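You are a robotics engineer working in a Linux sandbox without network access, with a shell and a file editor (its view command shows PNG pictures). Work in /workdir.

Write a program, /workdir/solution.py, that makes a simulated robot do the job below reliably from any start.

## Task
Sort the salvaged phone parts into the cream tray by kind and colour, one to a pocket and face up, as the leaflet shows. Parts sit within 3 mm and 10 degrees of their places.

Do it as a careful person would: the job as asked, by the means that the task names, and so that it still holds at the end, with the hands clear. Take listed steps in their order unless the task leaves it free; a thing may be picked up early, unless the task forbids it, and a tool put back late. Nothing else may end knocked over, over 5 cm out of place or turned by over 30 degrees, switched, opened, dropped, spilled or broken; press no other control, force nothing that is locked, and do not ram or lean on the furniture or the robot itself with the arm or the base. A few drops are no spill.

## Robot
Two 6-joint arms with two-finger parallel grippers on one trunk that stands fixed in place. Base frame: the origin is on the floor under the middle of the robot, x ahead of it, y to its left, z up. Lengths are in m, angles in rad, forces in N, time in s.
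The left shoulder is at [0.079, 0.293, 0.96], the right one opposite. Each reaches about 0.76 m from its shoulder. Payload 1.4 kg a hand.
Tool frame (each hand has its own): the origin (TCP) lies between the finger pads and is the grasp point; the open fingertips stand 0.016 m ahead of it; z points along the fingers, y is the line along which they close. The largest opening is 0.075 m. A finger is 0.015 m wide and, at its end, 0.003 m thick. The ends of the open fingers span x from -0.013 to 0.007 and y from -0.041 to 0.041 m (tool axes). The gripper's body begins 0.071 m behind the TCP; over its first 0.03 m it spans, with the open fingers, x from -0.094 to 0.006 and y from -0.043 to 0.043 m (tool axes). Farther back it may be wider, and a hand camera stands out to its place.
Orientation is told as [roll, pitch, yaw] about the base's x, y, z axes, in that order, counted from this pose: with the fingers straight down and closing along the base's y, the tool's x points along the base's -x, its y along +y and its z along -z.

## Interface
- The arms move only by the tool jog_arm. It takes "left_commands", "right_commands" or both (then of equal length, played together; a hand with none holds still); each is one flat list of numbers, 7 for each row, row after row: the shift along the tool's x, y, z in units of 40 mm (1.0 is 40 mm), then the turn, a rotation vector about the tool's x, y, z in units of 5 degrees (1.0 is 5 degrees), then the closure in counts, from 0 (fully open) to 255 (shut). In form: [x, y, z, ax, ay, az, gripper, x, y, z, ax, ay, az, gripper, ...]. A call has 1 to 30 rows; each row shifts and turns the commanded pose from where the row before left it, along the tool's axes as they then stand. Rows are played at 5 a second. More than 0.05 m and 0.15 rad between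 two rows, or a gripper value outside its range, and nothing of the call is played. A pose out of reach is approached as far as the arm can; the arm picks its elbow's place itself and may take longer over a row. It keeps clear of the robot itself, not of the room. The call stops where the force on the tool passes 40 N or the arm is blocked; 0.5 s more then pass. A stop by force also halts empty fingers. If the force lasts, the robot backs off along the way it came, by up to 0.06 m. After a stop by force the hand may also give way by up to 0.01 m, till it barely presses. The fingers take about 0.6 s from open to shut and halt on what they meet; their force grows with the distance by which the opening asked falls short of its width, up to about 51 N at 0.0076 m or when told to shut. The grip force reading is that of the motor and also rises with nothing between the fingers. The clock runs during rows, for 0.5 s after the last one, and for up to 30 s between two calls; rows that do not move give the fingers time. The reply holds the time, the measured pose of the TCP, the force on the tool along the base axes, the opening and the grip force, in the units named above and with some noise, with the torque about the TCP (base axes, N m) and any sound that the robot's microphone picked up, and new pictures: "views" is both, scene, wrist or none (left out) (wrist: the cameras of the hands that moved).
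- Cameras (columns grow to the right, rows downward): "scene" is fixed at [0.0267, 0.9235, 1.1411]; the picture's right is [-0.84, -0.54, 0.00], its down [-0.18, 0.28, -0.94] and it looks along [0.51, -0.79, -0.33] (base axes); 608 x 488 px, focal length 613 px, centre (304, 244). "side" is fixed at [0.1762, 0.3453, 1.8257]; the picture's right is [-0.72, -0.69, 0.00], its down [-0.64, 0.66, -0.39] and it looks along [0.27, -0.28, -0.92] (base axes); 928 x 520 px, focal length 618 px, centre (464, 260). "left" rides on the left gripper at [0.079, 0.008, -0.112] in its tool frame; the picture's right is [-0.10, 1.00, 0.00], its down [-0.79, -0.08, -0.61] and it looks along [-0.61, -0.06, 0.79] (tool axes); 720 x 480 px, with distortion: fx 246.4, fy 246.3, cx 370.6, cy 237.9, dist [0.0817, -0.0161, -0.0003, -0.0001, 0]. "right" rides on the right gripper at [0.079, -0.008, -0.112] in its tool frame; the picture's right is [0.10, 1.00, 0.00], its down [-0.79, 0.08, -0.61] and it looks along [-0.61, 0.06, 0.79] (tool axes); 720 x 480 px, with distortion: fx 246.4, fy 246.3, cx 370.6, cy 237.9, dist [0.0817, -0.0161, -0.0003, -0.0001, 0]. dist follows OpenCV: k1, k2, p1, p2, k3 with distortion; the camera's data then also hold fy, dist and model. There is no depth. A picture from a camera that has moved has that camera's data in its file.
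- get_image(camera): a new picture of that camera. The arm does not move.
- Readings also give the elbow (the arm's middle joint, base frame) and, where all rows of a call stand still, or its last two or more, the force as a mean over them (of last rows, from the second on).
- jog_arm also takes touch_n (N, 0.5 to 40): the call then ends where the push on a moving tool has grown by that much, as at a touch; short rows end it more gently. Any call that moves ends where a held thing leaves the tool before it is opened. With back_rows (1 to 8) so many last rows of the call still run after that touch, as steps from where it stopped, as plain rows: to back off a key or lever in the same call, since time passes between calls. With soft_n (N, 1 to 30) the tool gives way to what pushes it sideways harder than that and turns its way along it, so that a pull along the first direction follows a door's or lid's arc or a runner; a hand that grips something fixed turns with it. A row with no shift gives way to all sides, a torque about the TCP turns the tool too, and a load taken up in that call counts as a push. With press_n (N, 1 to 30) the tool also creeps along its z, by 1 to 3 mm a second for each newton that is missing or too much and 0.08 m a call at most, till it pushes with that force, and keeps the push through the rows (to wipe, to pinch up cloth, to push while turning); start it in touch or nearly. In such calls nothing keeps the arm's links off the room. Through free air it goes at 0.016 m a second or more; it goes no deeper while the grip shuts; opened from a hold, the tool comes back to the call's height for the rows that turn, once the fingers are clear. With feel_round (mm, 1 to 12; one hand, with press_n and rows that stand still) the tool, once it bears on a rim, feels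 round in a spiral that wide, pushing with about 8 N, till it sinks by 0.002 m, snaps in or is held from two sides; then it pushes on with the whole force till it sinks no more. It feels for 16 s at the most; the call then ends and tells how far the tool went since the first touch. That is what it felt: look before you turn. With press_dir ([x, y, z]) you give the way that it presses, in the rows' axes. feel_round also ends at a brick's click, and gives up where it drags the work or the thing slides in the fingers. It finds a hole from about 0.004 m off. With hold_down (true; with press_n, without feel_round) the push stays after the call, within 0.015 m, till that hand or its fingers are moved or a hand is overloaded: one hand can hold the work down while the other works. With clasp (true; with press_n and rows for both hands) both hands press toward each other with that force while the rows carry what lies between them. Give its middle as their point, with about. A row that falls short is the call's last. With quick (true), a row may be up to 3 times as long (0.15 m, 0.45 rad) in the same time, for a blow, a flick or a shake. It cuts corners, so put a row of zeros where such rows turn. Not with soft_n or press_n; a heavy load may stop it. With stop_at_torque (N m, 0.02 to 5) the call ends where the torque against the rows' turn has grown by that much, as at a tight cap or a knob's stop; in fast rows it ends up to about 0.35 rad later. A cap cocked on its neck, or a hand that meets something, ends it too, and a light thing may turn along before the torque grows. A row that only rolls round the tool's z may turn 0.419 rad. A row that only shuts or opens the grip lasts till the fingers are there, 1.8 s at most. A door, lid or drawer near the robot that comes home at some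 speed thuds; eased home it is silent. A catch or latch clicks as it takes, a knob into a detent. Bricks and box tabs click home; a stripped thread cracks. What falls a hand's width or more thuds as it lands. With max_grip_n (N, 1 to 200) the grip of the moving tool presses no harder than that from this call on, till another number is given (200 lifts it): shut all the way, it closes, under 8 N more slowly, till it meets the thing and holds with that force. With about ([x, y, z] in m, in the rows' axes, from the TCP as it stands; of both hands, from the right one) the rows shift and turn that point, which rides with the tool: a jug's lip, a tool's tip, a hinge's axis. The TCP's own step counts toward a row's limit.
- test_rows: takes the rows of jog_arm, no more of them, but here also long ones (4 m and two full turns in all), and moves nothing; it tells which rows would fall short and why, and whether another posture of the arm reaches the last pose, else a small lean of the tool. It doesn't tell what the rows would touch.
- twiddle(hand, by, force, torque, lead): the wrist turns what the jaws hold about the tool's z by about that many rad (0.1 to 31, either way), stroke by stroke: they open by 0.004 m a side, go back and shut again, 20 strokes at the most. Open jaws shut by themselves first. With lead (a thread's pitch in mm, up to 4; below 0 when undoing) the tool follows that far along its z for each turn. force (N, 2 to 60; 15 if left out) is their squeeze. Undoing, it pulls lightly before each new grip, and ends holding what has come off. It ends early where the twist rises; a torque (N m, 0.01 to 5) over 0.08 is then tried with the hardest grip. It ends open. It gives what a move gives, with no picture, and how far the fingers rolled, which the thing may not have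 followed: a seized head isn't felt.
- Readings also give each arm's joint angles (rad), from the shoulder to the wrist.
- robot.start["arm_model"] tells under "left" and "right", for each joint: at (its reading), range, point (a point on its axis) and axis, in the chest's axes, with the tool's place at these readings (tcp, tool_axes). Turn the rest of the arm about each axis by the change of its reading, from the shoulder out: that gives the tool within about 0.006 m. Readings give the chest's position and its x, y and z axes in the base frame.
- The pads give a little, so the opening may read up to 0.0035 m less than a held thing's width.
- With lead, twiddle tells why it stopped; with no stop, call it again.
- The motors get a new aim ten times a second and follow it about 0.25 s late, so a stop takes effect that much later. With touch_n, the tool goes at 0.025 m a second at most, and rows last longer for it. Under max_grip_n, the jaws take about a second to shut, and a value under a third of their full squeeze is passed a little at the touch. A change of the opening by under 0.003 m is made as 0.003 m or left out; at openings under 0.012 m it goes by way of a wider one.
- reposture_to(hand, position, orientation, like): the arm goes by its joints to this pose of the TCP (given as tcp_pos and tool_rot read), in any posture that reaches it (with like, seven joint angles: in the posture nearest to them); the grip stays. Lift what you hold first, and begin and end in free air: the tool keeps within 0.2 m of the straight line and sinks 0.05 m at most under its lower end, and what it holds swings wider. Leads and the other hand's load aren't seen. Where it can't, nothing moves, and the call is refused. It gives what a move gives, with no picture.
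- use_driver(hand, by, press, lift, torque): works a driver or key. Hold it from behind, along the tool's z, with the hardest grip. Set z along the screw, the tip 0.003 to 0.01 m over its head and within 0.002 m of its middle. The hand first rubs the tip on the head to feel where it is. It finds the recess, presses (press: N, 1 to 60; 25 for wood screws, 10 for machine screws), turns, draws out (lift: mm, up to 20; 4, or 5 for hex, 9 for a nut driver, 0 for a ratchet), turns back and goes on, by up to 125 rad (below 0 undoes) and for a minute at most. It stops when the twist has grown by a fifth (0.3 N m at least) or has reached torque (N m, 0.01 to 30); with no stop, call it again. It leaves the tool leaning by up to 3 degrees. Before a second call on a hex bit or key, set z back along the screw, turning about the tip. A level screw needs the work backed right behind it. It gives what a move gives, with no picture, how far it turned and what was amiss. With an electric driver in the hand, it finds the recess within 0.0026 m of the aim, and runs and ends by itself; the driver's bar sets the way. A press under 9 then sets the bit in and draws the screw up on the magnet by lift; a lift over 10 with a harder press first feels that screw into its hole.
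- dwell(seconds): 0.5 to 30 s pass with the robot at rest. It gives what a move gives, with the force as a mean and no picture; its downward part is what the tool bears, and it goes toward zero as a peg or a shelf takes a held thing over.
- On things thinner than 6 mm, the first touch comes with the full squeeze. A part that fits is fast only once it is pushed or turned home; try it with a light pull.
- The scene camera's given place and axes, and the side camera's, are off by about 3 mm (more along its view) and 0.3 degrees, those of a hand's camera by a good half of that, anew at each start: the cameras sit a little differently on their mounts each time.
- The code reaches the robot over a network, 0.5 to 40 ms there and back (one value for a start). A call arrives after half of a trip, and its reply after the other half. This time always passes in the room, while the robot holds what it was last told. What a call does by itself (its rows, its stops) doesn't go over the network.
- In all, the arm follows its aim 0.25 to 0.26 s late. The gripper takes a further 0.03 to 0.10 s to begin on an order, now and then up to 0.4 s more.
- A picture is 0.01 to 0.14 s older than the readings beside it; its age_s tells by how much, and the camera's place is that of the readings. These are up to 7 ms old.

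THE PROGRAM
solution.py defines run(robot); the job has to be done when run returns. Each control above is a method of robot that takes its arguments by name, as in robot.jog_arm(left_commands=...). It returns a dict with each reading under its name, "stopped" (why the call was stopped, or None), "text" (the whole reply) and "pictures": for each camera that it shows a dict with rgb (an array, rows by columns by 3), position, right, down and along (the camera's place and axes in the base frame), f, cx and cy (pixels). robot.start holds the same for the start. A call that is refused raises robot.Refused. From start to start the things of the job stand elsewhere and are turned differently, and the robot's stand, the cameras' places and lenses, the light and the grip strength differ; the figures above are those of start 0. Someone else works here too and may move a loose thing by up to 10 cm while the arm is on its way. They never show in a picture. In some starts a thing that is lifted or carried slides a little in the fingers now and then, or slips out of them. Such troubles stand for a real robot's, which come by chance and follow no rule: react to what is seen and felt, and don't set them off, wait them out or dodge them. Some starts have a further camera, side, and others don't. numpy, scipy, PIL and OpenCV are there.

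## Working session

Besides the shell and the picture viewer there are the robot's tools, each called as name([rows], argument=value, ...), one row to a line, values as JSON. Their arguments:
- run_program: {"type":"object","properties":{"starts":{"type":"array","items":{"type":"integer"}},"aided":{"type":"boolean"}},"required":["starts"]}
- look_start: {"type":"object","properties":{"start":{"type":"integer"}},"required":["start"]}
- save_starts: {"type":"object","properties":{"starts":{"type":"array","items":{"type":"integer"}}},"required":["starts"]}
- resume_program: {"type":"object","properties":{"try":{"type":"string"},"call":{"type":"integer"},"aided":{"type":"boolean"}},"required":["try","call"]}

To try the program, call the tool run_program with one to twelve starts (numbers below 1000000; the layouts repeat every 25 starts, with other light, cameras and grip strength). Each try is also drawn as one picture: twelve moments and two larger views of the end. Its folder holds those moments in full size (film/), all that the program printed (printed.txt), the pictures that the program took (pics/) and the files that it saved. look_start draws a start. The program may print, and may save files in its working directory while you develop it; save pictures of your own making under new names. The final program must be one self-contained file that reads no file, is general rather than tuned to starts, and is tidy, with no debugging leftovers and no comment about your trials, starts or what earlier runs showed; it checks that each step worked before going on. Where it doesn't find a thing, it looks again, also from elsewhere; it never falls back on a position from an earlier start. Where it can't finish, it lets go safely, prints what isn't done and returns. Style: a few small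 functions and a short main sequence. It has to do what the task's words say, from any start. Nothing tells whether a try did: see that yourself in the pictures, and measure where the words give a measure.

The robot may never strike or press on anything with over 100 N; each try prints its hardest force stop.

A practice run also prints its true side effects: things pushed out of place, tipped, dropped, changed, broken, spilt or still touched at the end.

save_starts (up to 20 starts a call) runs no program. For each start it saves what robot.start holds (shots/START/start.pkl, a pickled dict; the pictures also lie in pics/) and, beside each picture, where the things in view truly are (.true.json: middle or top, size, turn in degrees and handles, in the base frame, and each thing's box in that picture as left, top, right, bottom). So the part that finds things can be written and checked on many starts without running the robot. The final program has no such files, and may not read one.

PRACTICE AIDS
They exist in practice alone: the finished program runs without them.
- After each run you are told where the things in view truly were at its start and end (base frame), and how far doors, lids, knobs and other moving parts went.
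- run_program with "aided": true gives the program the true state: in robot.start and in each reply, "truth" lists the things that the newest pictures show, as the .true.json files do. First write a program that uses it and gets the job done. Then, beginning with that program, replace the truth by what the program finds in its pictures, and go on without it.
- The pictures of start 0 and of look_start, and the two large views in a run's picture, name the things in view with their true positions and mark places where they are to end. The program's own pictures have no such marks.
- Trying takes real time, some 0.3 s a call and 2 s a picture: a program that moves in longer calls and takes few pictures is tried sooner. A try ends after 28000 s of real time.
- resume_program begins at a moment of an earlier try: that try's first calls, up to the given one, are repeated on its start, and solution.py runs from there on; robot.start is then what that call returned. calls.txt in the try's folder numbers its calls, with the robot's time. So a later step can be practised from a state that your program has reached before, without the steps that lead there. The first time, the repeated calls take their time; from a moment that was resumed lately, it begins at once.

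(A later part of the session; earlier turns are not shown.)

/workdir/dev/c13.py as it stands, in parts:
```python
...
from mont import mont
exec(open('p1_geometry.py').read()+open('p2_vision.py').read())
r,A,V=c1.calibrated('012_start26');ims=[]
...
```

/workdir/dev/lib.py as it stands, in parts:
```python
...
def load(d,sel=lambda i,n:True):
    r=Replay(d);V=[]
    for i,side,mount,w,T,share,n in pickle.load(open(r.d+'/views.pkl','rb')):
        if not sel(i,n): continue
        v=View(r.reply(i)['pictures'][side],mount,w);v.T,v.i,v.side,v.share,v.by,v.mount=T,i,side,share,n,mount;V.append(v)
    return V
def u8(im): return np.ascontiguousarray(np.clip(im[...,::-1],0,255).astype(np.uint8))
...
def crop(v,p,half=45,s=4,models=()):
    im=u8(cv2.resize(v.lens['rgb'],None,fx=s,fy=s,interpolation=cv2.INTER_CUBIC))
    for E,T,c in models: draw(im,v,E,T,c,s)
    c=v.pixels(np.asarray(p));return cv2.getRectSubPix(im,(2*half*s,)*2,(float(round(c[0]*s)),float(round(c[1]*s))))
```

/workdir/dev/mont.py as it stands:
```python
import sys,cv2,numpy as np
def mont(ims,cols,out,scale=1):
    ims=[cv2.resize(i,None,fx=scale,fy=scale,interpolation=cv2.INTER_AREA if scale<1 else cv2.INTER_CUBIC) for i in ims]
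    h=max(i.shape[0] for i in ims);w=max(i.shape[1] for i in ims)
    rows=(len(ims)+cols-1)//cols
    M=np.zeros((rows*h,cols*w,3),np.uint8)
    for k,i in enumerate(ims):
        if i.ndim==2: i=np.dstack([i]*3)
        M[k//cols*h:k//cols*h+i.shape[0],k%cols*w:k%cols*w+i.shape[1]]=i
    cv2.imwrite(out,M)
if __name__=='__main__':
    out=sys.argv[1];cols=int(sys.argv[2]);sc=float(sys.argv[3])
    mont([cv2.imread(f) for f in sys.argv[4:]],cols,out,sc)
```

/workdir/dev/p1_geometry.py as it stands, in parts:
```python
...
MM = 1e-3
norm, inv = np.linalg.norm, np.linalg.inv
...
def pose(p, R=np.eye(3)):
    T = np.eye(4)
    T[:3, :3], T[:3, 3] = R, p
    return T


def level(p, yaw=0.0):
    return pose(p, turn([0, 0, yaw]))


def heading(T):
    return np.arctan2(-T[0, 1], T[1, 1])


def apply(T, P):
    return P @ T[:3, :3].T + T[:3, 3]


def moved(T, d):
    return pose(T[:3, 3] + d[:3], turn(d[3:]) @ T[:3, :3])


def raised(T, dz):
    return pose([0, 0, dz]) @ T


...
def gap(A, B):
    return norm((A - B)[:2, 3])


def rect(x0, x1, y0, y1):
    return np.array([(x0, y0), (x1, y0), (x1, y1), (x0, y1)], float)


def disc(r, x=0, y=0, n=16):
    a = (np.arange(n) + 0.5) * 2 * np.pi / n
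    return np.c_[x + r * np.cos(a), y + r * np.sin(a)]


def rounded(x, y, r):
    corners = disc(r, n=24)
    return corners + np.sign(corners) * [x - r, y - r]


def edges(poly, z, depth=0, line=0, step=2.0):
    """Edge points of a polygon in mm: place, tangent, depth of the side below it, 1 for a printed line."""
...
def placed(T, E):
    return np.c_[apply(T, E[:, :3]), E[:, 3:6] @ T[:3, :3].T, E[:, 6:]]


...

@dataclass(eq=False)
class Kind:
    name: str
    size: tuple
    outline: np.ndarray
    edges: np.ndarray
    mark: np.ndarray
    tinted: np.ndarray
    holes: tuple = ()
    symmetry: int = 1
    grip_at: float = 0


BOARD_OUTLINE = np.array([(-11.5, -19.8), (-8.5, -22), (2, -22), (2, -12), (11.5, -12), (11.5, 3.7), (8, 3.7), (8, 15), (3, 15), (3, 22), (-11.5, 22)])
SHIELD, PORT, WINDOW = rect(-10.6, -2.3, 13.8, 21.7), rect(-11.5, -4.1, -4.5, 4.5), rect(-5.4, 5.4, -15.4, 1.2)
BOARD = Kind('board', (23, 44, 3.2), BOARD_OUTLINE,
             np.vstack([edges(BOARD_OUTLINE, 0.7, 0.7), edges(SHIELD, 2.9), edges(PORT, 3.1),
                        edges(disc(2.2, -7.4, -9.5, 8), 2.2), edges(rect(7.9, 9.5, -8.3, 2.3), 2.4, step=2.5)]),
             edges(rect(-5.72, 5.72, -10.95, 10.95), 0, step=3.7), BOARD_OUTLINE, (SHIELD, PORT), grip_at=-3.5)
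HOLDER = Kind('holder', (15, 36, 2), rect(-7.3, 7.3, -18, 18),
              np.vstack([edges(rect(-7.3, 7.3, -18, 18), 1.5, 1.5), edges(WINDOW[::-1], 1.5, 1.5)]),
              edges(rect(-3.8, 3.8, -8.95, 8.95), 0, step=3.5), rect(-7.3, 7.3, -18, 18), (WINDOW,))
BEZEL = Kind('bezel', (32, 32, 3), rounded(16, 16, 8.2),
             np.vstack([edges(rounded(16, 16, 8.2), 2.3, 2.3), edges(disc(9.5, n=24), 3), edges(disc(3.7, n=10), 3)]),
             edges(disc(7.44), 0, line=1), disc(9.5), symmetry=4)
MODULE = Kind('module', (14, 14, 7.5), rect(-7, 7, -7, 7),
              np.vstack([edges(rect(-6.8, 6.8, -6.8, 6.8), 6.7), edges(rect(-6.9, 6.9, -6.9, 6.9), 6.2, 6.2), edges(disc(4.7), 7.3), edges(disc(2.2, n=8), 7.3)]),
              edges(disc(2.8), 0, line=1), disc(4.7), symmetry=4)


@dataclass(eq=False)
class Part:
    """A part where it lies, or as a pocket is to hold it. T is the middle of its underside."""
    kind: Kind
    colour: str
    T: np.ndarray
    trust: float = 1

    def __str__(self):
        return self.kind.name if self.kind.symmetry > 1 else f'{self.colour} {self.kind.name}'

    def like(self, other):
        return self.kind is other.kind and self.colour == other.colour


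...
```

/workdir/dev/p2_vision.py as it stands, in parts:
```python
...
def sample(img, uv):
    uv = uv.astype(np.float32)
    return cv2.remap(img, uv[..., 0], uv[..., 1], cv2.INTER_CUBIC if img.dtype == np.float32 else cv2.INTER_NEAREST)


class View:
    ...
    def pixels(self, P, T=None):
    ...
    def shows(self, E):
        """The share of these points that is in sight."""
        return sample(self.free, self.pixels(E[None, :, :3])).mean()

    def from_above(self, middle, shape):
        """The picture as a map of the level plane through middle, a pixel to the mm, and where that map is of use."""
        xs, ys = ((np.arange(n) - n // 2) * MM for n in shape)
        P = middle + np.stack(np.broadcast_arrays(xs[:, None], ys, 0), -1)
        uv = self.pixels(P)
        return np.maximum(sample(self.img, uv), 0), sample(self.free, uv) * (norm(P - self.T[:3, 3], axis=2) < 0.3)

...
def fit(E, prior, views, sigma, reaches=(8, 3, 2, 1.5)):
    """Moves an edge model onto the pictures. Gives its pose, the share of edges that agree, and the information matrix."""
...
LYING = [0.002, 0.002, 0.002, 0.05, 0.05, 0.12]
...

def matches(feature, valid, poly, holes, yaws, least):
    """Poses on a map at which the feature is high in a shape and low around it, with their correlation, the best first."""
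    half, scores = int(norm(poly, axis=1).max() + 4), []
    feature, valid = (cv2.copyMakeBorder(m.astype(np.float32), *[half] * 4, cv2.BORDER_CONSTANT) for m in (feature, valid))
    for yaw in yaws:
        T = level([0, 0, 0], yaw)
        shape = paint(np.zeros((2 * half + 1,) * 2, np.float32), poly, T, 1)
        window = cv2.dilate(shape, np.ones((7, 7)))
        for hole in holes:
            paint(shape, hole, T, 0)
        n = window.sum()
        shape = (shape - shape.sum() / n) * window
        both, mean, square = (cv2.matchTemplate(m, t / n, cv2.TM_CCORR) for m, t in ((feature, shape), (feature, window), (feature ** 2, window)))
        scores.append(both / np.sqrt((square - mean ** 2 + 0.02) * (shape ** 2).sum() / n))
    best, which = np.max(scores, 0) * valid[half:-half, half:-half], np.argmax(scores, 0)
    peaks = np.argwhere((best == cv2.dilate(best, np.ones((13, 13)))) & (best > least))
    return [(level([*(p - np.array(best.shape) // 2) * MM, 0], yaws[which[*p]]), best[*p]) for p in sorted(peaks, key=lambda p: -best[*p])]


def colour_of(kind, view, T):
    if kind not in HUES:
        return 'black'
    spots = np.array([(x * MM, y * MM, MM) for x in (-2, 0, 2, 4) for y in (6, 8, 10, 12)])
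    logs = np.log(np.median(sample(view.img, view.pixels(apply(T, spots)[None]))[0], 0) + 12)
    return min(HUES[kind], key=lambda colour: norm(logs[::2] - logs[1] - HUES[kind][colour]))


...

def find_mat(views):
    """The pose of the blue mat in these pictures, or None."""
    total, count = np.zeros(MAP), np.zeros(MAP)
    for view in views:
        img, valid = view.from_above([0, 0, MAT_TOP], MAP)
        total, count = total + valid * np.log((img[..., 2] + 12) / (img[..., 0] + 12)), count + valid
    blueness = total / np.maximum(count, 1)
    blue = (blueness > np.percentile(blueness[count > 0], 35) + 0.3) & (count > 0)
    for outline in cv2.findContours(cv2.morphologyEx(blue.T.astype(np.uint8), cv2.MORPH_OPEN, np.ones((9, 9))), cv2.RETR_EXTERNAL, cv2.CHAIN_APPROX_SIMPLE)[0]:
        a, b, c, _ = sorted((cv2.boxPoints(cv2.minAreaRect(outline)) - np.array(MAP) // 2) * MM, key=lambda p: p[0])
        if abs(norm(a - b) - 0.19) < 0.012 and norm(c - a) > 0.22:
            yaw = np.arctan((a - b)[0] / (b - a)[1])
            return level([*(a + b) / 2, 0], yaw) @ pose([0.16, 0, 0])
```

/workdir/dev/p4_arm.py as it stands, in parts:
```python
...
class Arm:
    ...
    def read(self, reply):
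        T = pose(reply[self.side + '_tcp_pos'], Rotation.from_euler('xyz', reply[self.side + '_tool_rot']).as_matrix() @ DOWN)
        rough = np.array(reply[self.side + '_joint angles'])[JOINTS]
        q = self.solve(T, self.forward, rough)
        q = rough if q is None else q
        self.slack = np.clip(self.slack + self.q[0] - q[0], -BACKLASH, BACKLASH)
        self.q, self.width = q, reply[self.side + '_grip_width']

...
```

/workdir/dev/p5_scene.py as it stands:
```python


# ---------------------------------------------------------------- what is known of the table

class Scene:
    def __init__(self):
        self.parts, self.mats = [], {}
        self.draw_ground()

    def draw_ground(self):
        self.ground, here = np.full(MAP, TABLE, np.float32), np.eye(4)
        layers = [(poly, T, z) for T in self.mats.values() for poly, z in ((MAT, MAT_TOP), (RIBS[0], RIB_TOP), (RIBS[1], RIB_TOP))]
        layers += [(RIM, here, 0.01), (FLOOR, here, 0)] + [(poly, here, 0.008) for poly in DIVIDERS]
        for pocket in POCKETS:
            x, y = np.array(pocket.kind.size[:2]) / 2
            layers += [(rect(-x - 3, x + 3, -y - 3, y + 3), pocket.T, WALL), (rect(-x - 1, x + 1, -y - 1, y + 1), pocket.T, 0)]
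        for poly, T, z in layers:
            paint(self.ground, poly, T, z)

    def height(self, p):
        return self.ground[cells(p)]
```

```bash
cd /workdir/dev; python - <<'E'
s=open('p2_vision.py').read()
a=s.index("def colour_of(");b=s.index("def find_mat(")
s=s[:a]+'''def colour_of(kind, T, view):
    """The colour of a part of this kind that lies face up at T, or None if the picture shows something else there."""
    def logs(spots):
        return np.log(np.maximum(sample(view.img, view.pixels(apply(T, np.c_[spots, [kind.face] * len(spots)] * MM))[None])[0], 0) + 12)
    if kind.hues:
        seen = logs(kind.spots)
        votes = {colour: (norm(seen[:, ::2] - seen[:, 1:2] - hue, axis=1) < 0.36).mean() for colour, hue in kind.hues.items()}
        return max(votes, key=votes.get) if max(votes.values()) > 0.3 else None
    lens, ring, body = (np.median(logs(kind.spots * r), 0) for r in (0.14, 0.52, 1))
    return 'black' if (lens - ring) @ [-0.5, -0.5, 1] > 0.08 and (body - ring).mean() > 0.35 else None


def slid(T, eye, z):
    """The pose that the eye sees in the same direction at the height z."""
    return pose(eye + (T[:3, 3] - eye) * (z - eye[2]) / (T[2, 3] - eye[2]), T[:3, :3])


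def grounded(T, view, height):
    for _ in range(2):
        T = slid(T, view.T[:3, 3], height(T[:3, 3]))
    return level(T[:3, 3], heading(T))


def locate(kind, T, view, height, spread=0.002):
    """A part's pose near T and the share of its edges that agree. It lies level on the ground unless another pose fits much better."""
    T, share, _ = fit(kind.edges, T, [view], [spread, spread, 0.001, 0.02, 0.02, 0.1], (max(5, spread * 3000), 5, 3, 2, 1.5))
    best = flat = fit(kind.edges, grounded(T, view, height), [view], [0.001, 0.001, 0.0008, 0.015, 0.015, 0.1], (5, 3, 2, 1.5))
    if flat[1] < 0.68:
        face = pose([0, 0, kind.face * MM])
        lifts = [slid(flat[0] @ face, view.T[:3, 3], flat[0][2, 3] + dz + face[2, 3]) for dz in (0, 0.0045, 0.009)]
        starts = [moved(S, [0, 0, 0, *tilt, 0]) @ inv(face) for S in lifts for tilt in [(0, 0), *disc(0.25, n=6), *disc(0.55, n=10)]]
        best = max((fit(kind.edges, S, [view], [0.002] * 3 + [0.1, 0.1, 0.25], (5, 3, 2, 1.5)) for S in [T] + starts), key=lambda f: f[1])
    return (best if best[1] > flat[1] + 0.12 else flat)[:2]


def find_parts(view, height, kinds=(BOARD, HOLDER, BEZEL, MODULE)):
    """The parts that a picture seems to show. height gives the height of the ground at a point."""
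    eye, found = view.T[:3, 3], []
    middle = np.r_[eye[:2] + 0.1 * view.T[:2, 2], 0.003]
    img, valid = view.from_above(middle, (341, 421))
    red, green, blue = np.moveaxis(np.log(img + 12), 2, 0)
    features = ((BOARD, -blue), (BOARD, 2 * red - 5.2 * green + 2.8 * blue), (HOLDER, red - np.minimum(green, blue)),
                (BEZEL, -green), (MODULE, 3 * blue - 1.5 * (red + green)))
    for kind, feature in features:
        if kind not in kinds or not valid.any():
            continue
        feature, face = np.where(valid, feature - np.median(feature[valid > 0]), 0), kind.face * MM
        for T, score in matches(feature, valid, kind.tinted, kind.holes, np.radians(np.arange(0, 360, 12)) if kind.hues else [0], 0.42)[:30]:
            T = raised(grounded(pose(middle) @ T, view, lambda p: height(p) + face), -face)
            if view.shows(placed(T, kind.edges)) > 0.85 and colour_of(kind, T, view):
                starts = [T @ level([0, 0, 0], a) for a in np.radians([0, 180] if kind.hues else [0, 22, 45, 68])]
                T, share, _ = max((fit(kind.edges, S, [view], LYING, (5, 3, 2, 1.5)) for S in starts), key=lambda f: f[1])
                found.append(Part(kind, colour_of(kind, T, view), T, share, view))
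    return [part for part in found if part.colour]


'''+s[b:]
a=s.index("HUES = ");b=s.index("def matches(")
s=s[:a]+"\n\n"+s[b:]
open('p2_vision.py','w').write(s)
s=open('p1_geometry.py').read()
a=s.index("@dataclass(eq=False)\nclass Kind");b=s.index("@dataclass(eq=False)\nclass Part")
s=s[:a]+'''@dataclass(eq=False)
class Kind:
    name: str
    size: tuple
    edges: np.ndarray
    mark: np.ndarray  # the edges of what is printed in its pocket
    face: float  # the height of the face that is looked for, with its tinted shape, the holes in that, and spots to take its colour from
    tinted: np.ndarray
    holes: tuple
    spots: np.ndarray
    hues: dict = None  # log red / green and log blue / green
    symmetry: int = 1
    grip_at: float = 0


PLATE = np.array([(-11.5, -19.8), (-8.5, -22), (2, -22), (2, -12), (11.5, -12), (11.5, 3.7), (8, 3.7), (8, 15), (3, 15), (3, 22), (-11.5, 22)])
SHIELD, PORT, WINDOW = rect(-10.6, -2.3, 13.8, 21.7), rect(-11.5, -4.1, -4.5, 4.5), rect(-5.4, 5.4, -15.4, 1.2)
BOARD = Kind('board', (23, 44, 3.2),
             np.vstack([edges(PLATE, 0.7, 0.7), edges(SHIELD, 2.9), edges(PORT, 3.1),
                        edges(disc(2.2, -7.4, -9.5, 8), 2.2), edges(rect(7.9, 9.5, -8.3, 2.3), 2.4, step=2.5)]),
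             edges(rect(-5.72, 5.72, -10.95, 10.95), 0, step=3.7), 1, PLATE, (SHIELD, PORT),
             np.array([*product((2, 4), range(-9, 14, 3)), *product((-6, -8), (7, 9, 11))]),
             {'blue': (-0.46, 0.37), 'green': (-0.6, -0.54), 'black': (0.03, -0.07)}, grip_at=-3.5)
HOLDER = Kind('holder', (15, 36, 2), np.vstack([edges(rect(-7.3, 7.3, -18, 18), 1.5, 1.5), edges(WINDOW[::-1], 1.5, 1.5)]),
              edges(rect(-3.8, 3.8, -8.95, 8.95), 0, step=3.5), 1.5, rect(-7.3, 7.3, -18, 18), (WINDOW,),
              np.array([*product((-5, -2, 2, 5), range(3, 17, 3))]), {'red': (1.24, 0.13), 'yellow': (0.23, -0.8), 'purple': (0.41, 0.58)})
BEZEL = Kind('bezel', (32, 32, 3), np.vstack([edges(rounded(16, 16, 8.2), 2.3, 2.3), edges(disc(9.5, n=24), 3), edges(disc(3.7, n=10), 3)]),
             edges(disc(7.44), 0, line=1), 3, disc(9.5), (), disc(13.5), symmetry=4)
MODULE = Kind('module', (14, 14, 7.5),
              np.vstack([edges(rect(-6.8, 6.8, -6.8, 6.8), 6.7), edges(rect(-6.9, 6.9, -6.9, 6.9), 6.2, 6.2), edges(disc(4.7), 7.3), edges(disc(2.2, n=8), 7.3)]),
              edges(disc(2.8), 0, line=1), 7.2, disc(1.9), (), disc(6.2), symmetry=4)


'''+s[b:]
s=s.replace("    trust: float = 1\n","    trust: float = 1\n    view: object = None\n")
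open('p1_geometry.py','w').write(s)
E
cat >> p5_scene.py <<'E'

    def take_stock(self, views):
        """Replaces the list of loose parts by those that these pictures show best."""
        distinct = []
        for part in sorted((part for view in views for part in find_parts(view, self.height)), key=lambda part: -part.trust):
            if not any(other.kind is part.kind and gap(other.T, part.T) < part.kind.size[0] * 0.9 * MM for other in distinct):
                distinct.append(part)
        for part in distinct:
            part.dbg=part.trust
            if part.trust>.15: part.T, part.trust = locate(part.kind, part.T, part.view, self.height)
        self.parts=distinct
E
cat > d10.py <<'E'
from lib import *
for s in map(int,sys.argv[1:]):
    V=load('015_start%d'%s);sc=Scene();sc.mats=pickle.load(open(f'det{s}.pkl','rb'))[0];sc.draw_ground();t=time.time()
    sc.take_stock([v for v in V if v.T[2,3]<.25]);print(s,round(time.time()-t),len(sc.parts))
    for k,n in((BOARD,6),(HOLDER,6),(BEZEL,4),(MODULE,4)):
        C=sorted([p for p in sc.parts if p.kind is k],key=lambda p:-p.trust)
        print('  ',k.name,len(C),' '.join(('| ' if j==n else '')+'%s(%d,%d,%.0f;%d)%d>%d'%(p.colour[:3] if n==6 else '',*p.T[:3,3]*1e3,np.degrees(np.arccos(p.T[2,2])),p.dbg*100,p.trust*100) for j,p in list(enumerate(C))[n-2 if k is not MODULE else 0:n+2]))
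E
export OMP_NUM_THREADS=1 OPENBLAS_NUM_THREADS=1; (python d10.py 29 35 39 > o1.txt &  python d10.py 43 45 47 > o2.txt; wait); cat o1.txt o2.txt
```

```text
29 39 98
   board 55 blu(78,-362,3;0)76>74 gre(65,358,3;0)72>71 | gre(129,359,3;0)71>71 bla(201,-579,-1;35)40>62
   holder 24 pur(128,267,3;0)79>79 yel(-116,352,4;0)86>79 | red(21,-278,7;51)24>62 red(-46,-245,-5;40)38>50
   bezel 15 (-53,261,2;0)87>86 (-167,-270,3;0)81>81 | (36,-92,2;45)25>45 (38,90,7;15)35>43
   module 4 (-221,374,-6;0)91>88 (-152,47,-7;0)89>88 (31,310,-4;0)81>80 (237,-282,-7;0)68>66
35 36 80
   board 44 blu(100,-377,3;0)74>74 bla(210,-149,-3;33)38>73 | bla(22,-146,7;44)19>68 gre(103,352,3;0)65>63
   holder 22 pur(101,260,3;0)75>74 yel(-21,-382,5;43)33>65 | red(29,-302,11;37)24>52 red(-17,-252,-4;37)35>51
   bezel 10 (-139,-271,3;0)83>82 (-82,259,3;0)80>77 | (-35,-270,7;52)18>50 (74,-105,3;43)32>49
   module 4 (-186,79,-7;0)84>82 (146,-385,-7;9)65>74 (6,418,-7;0)74>70 (132,-380,-2;23)32>48
39 38 92
   board 54 blu(39,-336,3;0)70>70 blu(104,-339,3;0)71>69 | bla(-26,-246,1;45)38>54 bla(27,-102,8;20)43>52
   holder 24 yel(-21,-337,7;37)62>77 yel(-90,354,3;0)90>72 | pur(158,257,4;40)34>66 yel(-45,-71,-1;16)30>48
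   bezel 9 (-138,-239,3;0)76>75 (-82,-240,3;0)74>73 | (82,104,6;42)19>57 (-60,-612,-7;0)44>42
   module 5 (-211,110,-7;0)90>90 (-126,312,-4;0)83>82 (44,417,-7;0)80>79 (-31,-351,-4;14)59>70 | (-76,-82,-1;44)21>32
43 38 85
   board 49 blu(143,-389,3;0)68>67 gre(39,352,3;0)66>65 | bla(83,-293,1;43)42>61 bla(205,-311,1;39)26>51
   holder 23 red(98,-267,-5;38)37>70 pur(108,250,-1;43)29>65 | red(78,-273,9;49)40>49 yel(-49,-135,-1;38)22>49
   bezel 8 (-27,-279,3;0)78>76 (-41,-371,3;1)78>74 | (136,-302,14;37)33>52 (148,-376,9;34)25>40
   module 5 (-127,433,-7;0)85>83 (80,196,-7;0)80>80 (-114,325,-4;0)80>79 (154,-305,3;0)68>65 | (-144,340,-4;0)47>46
45 44 106
   board 64 blu(15,-337,3;0)66>65 blu(80,-334,3;0)62>62 | gre(28,4,5;20)33>57 bla(28,-101,6;20)43>56
   holder 25 yel(-135,385,5;41)30>66 pur(78,-243,3;0)70>65 | pur(88,252,3;0)64>63 pur(86,-217,-5;35)35>63
   bezel 13 (-169,-252,3;0)65>65 (-170,-344,3;0)59>57 | (177,258,-7;32)22>36 (45,-94,2;39)19>35
   module 4 (-101,390,-4;0)84>84 (-31,-452,-7;0)71>69 (91,260,3;0)67>64 (181,258,-7;0)62>61
47 42 98
   board 58 bla(21,-142,8;43)23>69 bla(74,-262,4;44)42>67 | bla(245,225,-8;33)20>64 gre(104,359,3;0)57>56
   holder 25 yel(-140,359,3;0)80>76 red(86,-275,8;42)33>66 | red(22,-241,-5;38)41>62 red(23,-261,2;49)18>62
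   bezel 11 (-45,-266,3;0)83>83 (-80,266,3;0)73>72 | (-60,-613,-7;0)45>42 (81,-107,-0;0)34>34
   module 4 (-153,26,-7;0)79>78 (110,-232,-4;0)74>72 (111,252,-4;0)48>44 (52,208,-7;0)50>44
```

```bash
cd /workdir/dev; cat > d11.py <<'E'
from lib import *
ims=[]
for s,p in((47,(107,256,5)),(47,(52,208,-4)),(35,(-130,372,3)),(39,(-28,-350,3)),(43,(154,-305,5))):
    V=load('015_start%d'%s);p=np.array(p)*MM
    V=[v for v in V if v.shows(p[None])];V.sort(key=lambda v:norm(v.T[:3,3]-p))
    for v in V[:4]:
        im=crop(v,p+[0,0,.005],25,7);cv2.putText(im,'%d %d d=%d'%(s,v.i,norm(v.T[:3,3]-p)*1e3),(3,14),0,.5,(0,0,255));ims.append(im)
    ims+=[ims[-1]*0]*(-len(ims)%4)
mont([ims[4*(k%5)+k//5] for k in range(20)],5,'m1.png')
E
rm -f m1.png; python d11.py
```

```text
(no output)
```

View /workdir/dev/m1.png

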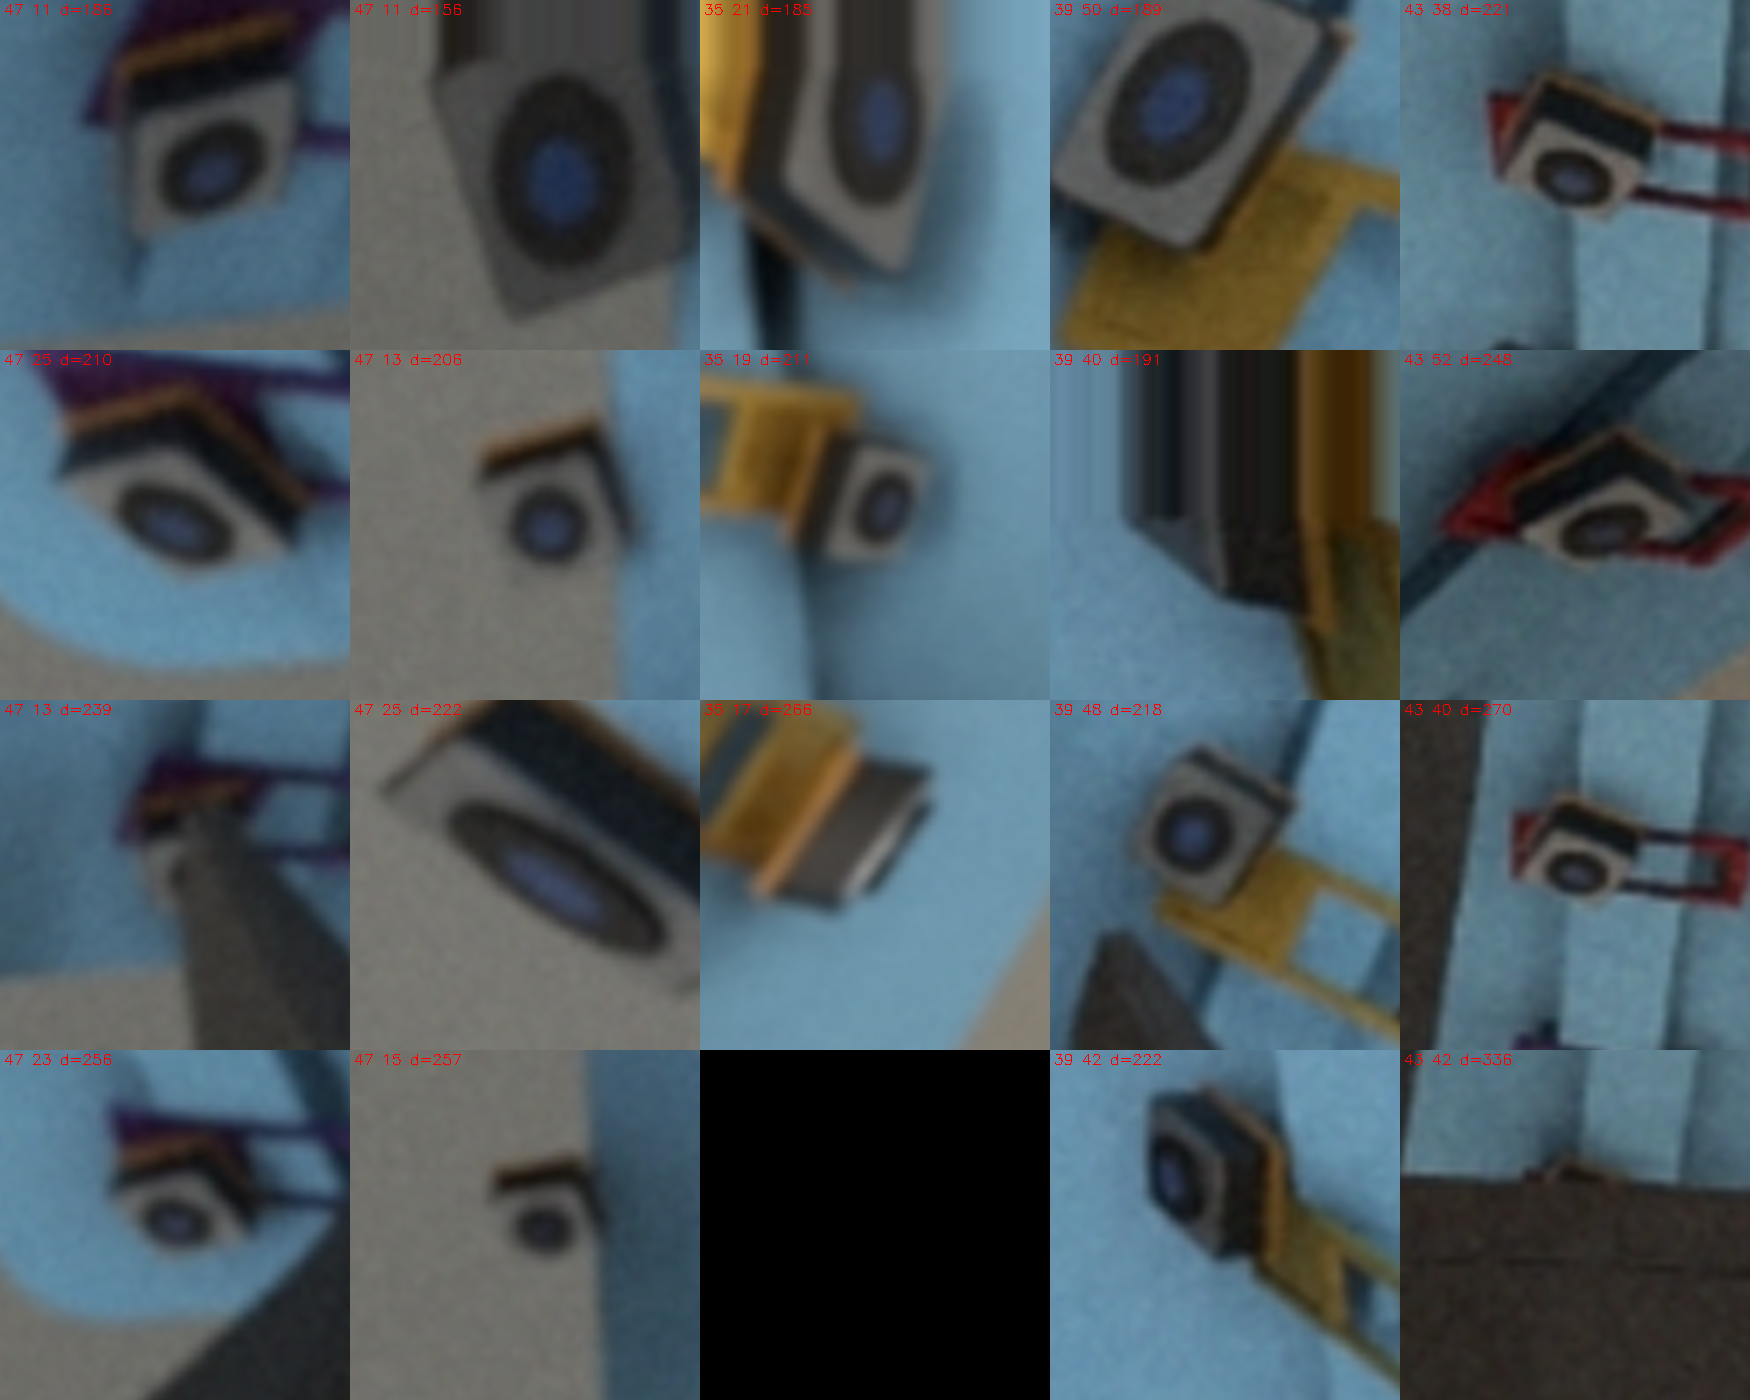

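```bash
cd /workdir/dev; python - <<'E'
s=open('p2_vision.py').read()
s=s.replace("""    lens, ring, body = (np.median(logs(kind.spots * r), 0) for r in (0.14, 0.52, 1))
""","""    lens, ring, body = (np.percentile(logs(kind.spots * r), share, 0) for r, share in ((0.14, 50), (0.52, 30), (1, 60)))
""")
s=s.replace("found.append(Part(kind, colour_of(kind, T, view), T, share, view))\n    return [part for part in found if part.colour]",
"found.append(Part(kind, colour_of(kind, T, view), T, share * score, view))\n    return [part for part in found if part.colour and part.trust > 0.12]")
open('p2_vision.py','w').write(s)
s=open('p5_scene.py').read()
s=s[:s.index("    def take_stock")]+'''    def notice(self, view):
        """Adds the parts in a picture. Of two that take up the same place, the one that was seen better stays."""
        parts, self.parts = self.parts + find_parts(view, self.height), []
        for part in sorted(parts, key=lambda part: -part.trust):
            if not any((other.kind is MODULE) == (part.kind is MODULE) and gap(other.T, part.T) < (0.014 if part.kind is MODULE else 0.026) for other in self.parts):
                self.parts.append(part)
'''
open('p5_scene.py','w').write(s)
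E
cat > d10.py <<'E'
from lib import *
for s in map(int,sys.argv[1:]):
    V=load('015_start%d'%s);sc=Scene();sc.mats=pickle.load(open(f'det{s}.pkl','rb'))[0];sc.draw_ground();t=time.time()
    for v in V:
        if v.T[2,3]<.25: sc.notice(v)
    print(s,round(time.time()-t),len(sc.parts))
    for k,n in((BOARD,6),(HOLDER,6),(BEZEL,4),(MODULE,4)):
        C=sorted([p for p in sc.parts if p.kind is k],key=lambda p:-p.trust)
        print('  ',k.name,len(C),' '.join(('| ' if j==n else '')+'%s(%d,%d,%.0f)%d'%(p.colour[:3] if n==6 else '',*p.T[:3,3]*1e3,p.trust*100) for j,p in list(enumerate(C))[n-2:n+2]))
E
export OMP_NUM_THREADS=1 OPENBLAS_NUM_THREADS=1; (python d10.py 29 35 39 > o1.txt &  python d10.py 43 45 47 > o2.txt; wait); cat o1.txt o2.txt
```

```text
29 19 40
   board 17 blu(12,-362,2)47 blu(77,-363,4)45 | bla(212,-111,-5)22 bla(210,-156,-5)21
   holder 8 yel(-116,352,6)67 pur(128,267,3)60 | yel(-38,-57,-0)19 yel(-40,-116,-1)12
   bezel 7 (-53,261,2)79 (-167,-270,3)73 | (-64,-610,-7)30 (236,-283,-7)18
   module 8 (31,310,-4)68 (238,-282,-8)41 | (-57,356,1)18 (21,-347,-5)16
35 19 39
   board 17 gre(40,352,3)46 blu(100,-377,3)46 | bla(226,-140,-5)19 bla(81,-102,1)16
   holder 10 pur(100,259,3)51 red(-17,-251,-4)23 | yel(-38,-57,-0)19 red(-10,-55,-1)16
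   bezel 7 (-149,-363,3)75 (-82,259,3)71 | (-64,-611,-7)29 (144,-388,-10)23
   module 5 (146,-386,-8)44 (45,-359,-4)22 | (131,-379,-3)13
39 19 42
   board 20 blu(39,-336,2)46 blu(103,-338,4)40 | bla(38,-101,3)19 bla(83,-100,-2)19
   holder 10 pur(155,269,3)56 yel(-19,-336,3)42 | red(-15,-216,-4)30 yel(-40,-54,1)17
   bezel 5 (-138,-239,3)67 (-82,-240,3)65 | (-63,-610,-7)26
   module 7 (-126,312,-3)64 (-31,-353,-3)50 | (-95,348,4)21 (47,-321,-5)17
43 19 38
   board 19 blu(209,-395,3)44 blu(143,-389,4)41 | bla(154,-294,4)22 bla(85,-97,-4)17
   holder 6 red(98,-266,-3)25 yel(-38,-57,-0)18
   bezel 6 (-27,-278,2)69 (-41,-371,3)69 | (-63,-611,-7)26 (80,196,-8)25
   module 7 (-113,325,-5)60 (163,-307,-3)39 | (89,-302,-3)20 (-144,340,-4)20
45 19 43
   board 22 blu(80,-335,4)42 blu(15,-337,3)34 | bla(39,-112,-1)19 bla(63,464,-8)17
   holder 10 pur(79,-241,3)49 pur(88,252,3)40 | red(-10,-55,-1)16 pur(86,-216,-4)16
   bezel 7 (-169,-251,4)58 (-170,-344,3)53 | (-62,-610,-6)25 (-31,-453,-7)15
   module 4 (95,266,-3)43 (183,256,-8)41
47 19 40
   board 18 gre(41,359,3)41 gre(105,359,2)40 | bla(36,-101,2)19 bla(-80,74,0)16
   holder 7 pur(146,-265,2)54 red(22,-240,-3)28 | red(-9,-55,-1)13
   bezel 8 (-45,-266,3)73 (-80,266,4)66 | (-62,-613,-6)29 (108,-236,-4)17
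   module 7 (52,209,-6)38 (106,258,3)31 | (151,-345,-4)20 (12,-277,3)19
```

```bash
cd /workdir/dev; cat > d12.py <<'E'
from lib import *
ims=[]
for s,q,vs in((35,(-130,368),(19,21)),(47,(107,262),(11,25,23)),(43,(154,-298),(38,40,52))):
  V=load('015_start%d'%s,lambda i,n:i in vs);sc=Scene();sc.mats=pickle.load(open(f'det{s}.pkl','rb'))[0];sc.draw_ground();height=sc.height
  for view in V:
    eye=view.T[:3,3];middle = np.r_[eye[:2] + 0.1 * view.T[:2, 2], 0.003]
    img, valid = view.from_above(middle, (341, 421))
    red, green, blue = np.moveaxis(np.log(img + 12), 2, 0)
    c=((np.array(q)*MM-middle[:2])/MM+[170,210]).round().astype(int)
    ims.append(cv2.resize(cv2.getRectSubPix(u8(img),(70,70),(float(c[1]),float(c[0])))[::-1,::-1],None,fx=5,fy=5,interpolation=cv2.INTER_CUBIC))
    for kind, feature in ((HOLDER, red - np.minimum(green, blue)),(MODULE, 3 * blue - 1.5 * (red + green))):
        feature, face = np.where(valid, feature - np.median(feature[valid > 0]), 0), kind.face * MM
        for j,(T, score) in enumerate(matches(feature, valid, kind.tinted, kind.holes, np.radians(np.arange(0, 360, 12)) if kind.hues else [0], 0.3)):
            if norm((middle+T[:3,3])[:2]-np.array(q)*MM)>.02: continue
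            T = raised(grounded(pose(middle) @ T, view, lambda p: height(p) + face), -face)
            starts = [T @ level([0, 0, 0], a) for a in np.radians([0, 180] if kind.hues else [0, 22, 45, 68])]
            T2, share, _ = max((fit(kind.edges, S, [view], LYING, (5, 3, 2, 1.5)) for S in starts), key=lambda f: f[1])
            T3,s3=locate(kind,T2,view,height)
            print(s,view.i,kind.name,j,(T[:3,3]*1e3).round(),int(score*100),round(view.shows(placed(T, kind.edges)),2),colour_of(kind, T, view),int(share*100),colour_of(kind, T2, view),'|',(T3[:3,3]*1e3).round(),int(np.degrees(np.arccos(T3[2,2]))),int(s3*100),colour_of(kind,T3,view))
mont(ims,4,'m1.png')
E
rm -f m1.png; python d12.py
```

```text
35 19 holder 0 [-129.  358.    3.] 66 1.0 yellow 30 None | [-129.  359.    3.] 0 31 None
35 19 holder 1 [-144.  366.   -4.] 61 1.0 yellow 27 None | [-143.  364.    1.] 37 39 None
35 19 holder 2 [-134.  371.   -4.] 60 1.0 yellow 24 None | [-131.  372.   -4.] 0 25 None
35 19 holder 3 [-140.  354.    3.] 60 1.0 yellow 39 None | [-143.  354.    9.] 33 59 None
35 19 module 9 [-129.  373.   -4.] 30 1.0 black 40 black | [-129.  374.   -4.] 0 39 black
35 21 holder 4 [-131.  356.    3.] 40 0.76 None 24 None | [-129.  354.    3.] 0 25 None
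35 21 holder 13 [-133.  368.   -4.] 37 0.72 None 30 None | [-137.  366.   -4.] 0 40 None
35 21 holder 53 [-133.  382.   -4.] 32 0.7 None 10 None | [-133.  383.   -4.] 0 10 None
35 21 module 1 [-133.  372.   -4.] 60 0.69 black 34 black | [-134.  368.   -4.] 36 51 black
47 11 holder 0 [103. 266.   3.] 62 1.0 None 55 None | [103. 267.   3.] 0 55 None
47 11 holder 1 [116. 256.  -4.] 52 1.0 None 25 None | [116. 256.  -4.] 0 23 None
47 11 holder 2 [104. 251.  -4.] 51 1.0 None 23 None | [106. 251.  -2.] 31 39 None
47 11 holder 3 [ 91. 262.   3.] 50 1.0 None 21 None | [ 92. 262.   3.] 0 20 None
47 11 module 1 [107. 259.   3.] 71 1.0 black 44 black | [106. 259.   3.] 0 41 black
47 11 module 4 [ 92. 255.  -4.] 40 1.0 None 18 None | [ 94. 253.   4.] 24 36 black
47 11 module 10 [ 92. 273.   3.] 35 1.0 None 20 None | [100. 273.   7.] 35 50 None
47 11 module 11 [105. 273.   3.] 34 1.0 None 32 black | [102. 275.   3.] 0 33 black
47 11 module 13 [104. 259.  -4.] 33 1.0 black 26 None | [ 93. 257.   5.] 35 44 None
47 23 holder 0 [104. 244.  -4.] 49 1.0 None 31 None | [106. 248.  -4.] 0 31 None
47 23 holder 1 [ 91. 260.   3.] 48 1.0 None 24 None | [ 98. 253.  -4.] 46 44 None
47 23 holder 4 [102. 268.   3.] 39 0.62 None 63 None | [102. 267.   3.] 0 62 None
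47 23 module 1 [113. 252.  -4.] 50 1.0 black 48 black | [112. 252.  -4.] 0 44 black
47 23 module 2 [108. 267.   3.] 45 0.64 None 38 None | [ 96. 271.  10.] 45 58 None
47 23 module 6 [ 98. 278.  -4.] 40 0.71 None 49 None | [103. 273.  -4.] 0 46 None
47 23 module 7 [122. 256.  -4.] 37 0.64 None 32 None | [101. 280.  13.] 30 57 None
47 23 module 10 [ 97. 263.   3.] 36 1.0 black 40 None | [ 98. 274.   1.] 39 47 None
47 23 module 13 [ 92. 254.  -4.] 36 1.0 None 36 None | [ 87. 267.  11.] 37 50 None
47 25 holder 0 [102. 268.   3.] 59 1.0 None 56 None | [103. 268.   3.] 0 55 None
47 25 holder 1 [101. 244.  -4.] 50 1.0 purple 27 None | [104. 244.  -4.] 0 26 None
47 25 holder 2 [ 91. 261.   3.] 47 1.0 None 22 None | [ 91. 261.   3.] 44 48 None
47 25 holder 3 [117. 249.  -4.] 46 1.0 None 32 None | [114. 246.  -3.] 23 45 None
47 25 holder 11 [114. 276.   3.] 34 1.0 purple 26 None | [107. 272.   9.] 30 45 None
47 25 module 1 [114. 250.  -4.] 66 1.0 black 46 black | [113. 251.  -4.] 0 43 black
47 25 module 5 [ 97. 263.   3.] 46 1.0 black 34 None | [100. 260.   3.] 0 36 None
47 25 module 7 [ 98. 279.  -4.] 39 1.0 None 22 None | [ 97. 283.  -2.] 41 38 None
47 25 module 11 [ 93. 254.  -4.] 35 1.0 None 28 black | [ 94. 263.   4.] 32 42 None
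43 38 holder 10 [ 177. -290.   -4.] 46 1.0 None 41 None | [ 165. -296.    2.] 35 67 None
43 38 holder 13 [ 156. -288.   -4.] 45 1.0 None 43 None | [ 144. -294.    8.] 38 61 None
43 38 holder 18 [ 157. -299.    3.] 39 1.0 None 74 None | [ 158. -298.    3.] 0 73 None
43 38 holder 20 [ 151. -313.   -4.] 38 1.0 None 21 None | [ 148. -313.   -4.] 0 22 None
43 38 holder 22 [ 142. -302.    3.] 37 1.0 None 31 None | [ 149. -300.    3.] 28 54 None
43 38 module 0 [ 164. -308.   -4.] 57 1.0 black 68 black | [ 155. -306.    3.] 0 65 black
43 38 module 3 [ 143. -304.    3.] 46 1.0 black 34 black | [ 134. -300.   11.] 36 55 None
43 38 module 7 [ 150. -293.    3.] 42 1.0 None 48 None | [ 145. -292.    9.] 32 63 None
43 40 holder 8 [ 175. -289.   -4.] 47 1.0 None 43 None | [ 159. -291.    7.] 38 65 None
43 40 holder 9 [ 157. -280.   -4.] 46 1.0 None 32 None | [ 157. -283.   -4.] 0 31 None
43 40 holder 24 [ 170. -311.   -4.] 41 1.0 None 35 None | [ 160. -306.    2.] 28 58 None
43 40 holder 29 [ 142. -302.    3.] 38 1.0 None 34 None | [ 143. -303.   10.] 34 57 None
43 40 module 9 [ 153. -306.    3.] 42 1.0 black 68 black | [ 153. -305.    3.] 0 68 black
43 40 module 17 [ 143. -303.    3.] 39 1.0 black 47 black | [ 152. -305.    3.] 0 53 black
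43 40 module 24 [ 159. -288.   -4.] 34 1.0 None 49 black | [ 159. -291.    0.] 35 75 None
43 52 holder 8 [ 156. -311.   -4.] 52 1.0 None 20 None | [ 156. -307.   -3.] 33 56 None
43 52 holder 10 [ 165. -306.    3.] 52 1.0 None 19 None | [ 165. -303.    1.] 33 69 None
43 52 holder 12 [ 156. -279.   -4.] 50 1.0 None 31 None | [ 158. -278.   -4.] 0 28 None
43 52 module 4 [ 154. -302.    3.] 50 1.0 black 54 black | [ 154. -302.    3.] 0 51 black
43 52 module 5 [ 158. -286.   -4.] 48 1.0 None 45 black | [ 162. -284.   -4.] 0 46 black
43 52 module 6 [ 152. -303.   -4.] 48 1.0 black 35 black | [ 153. -314.    4.] 34 57 None
43 52 module 31 [ 143. -310.   -4.] 38 1.0 black 28 black | [ 131. -320.    8.] 36 55 None
```

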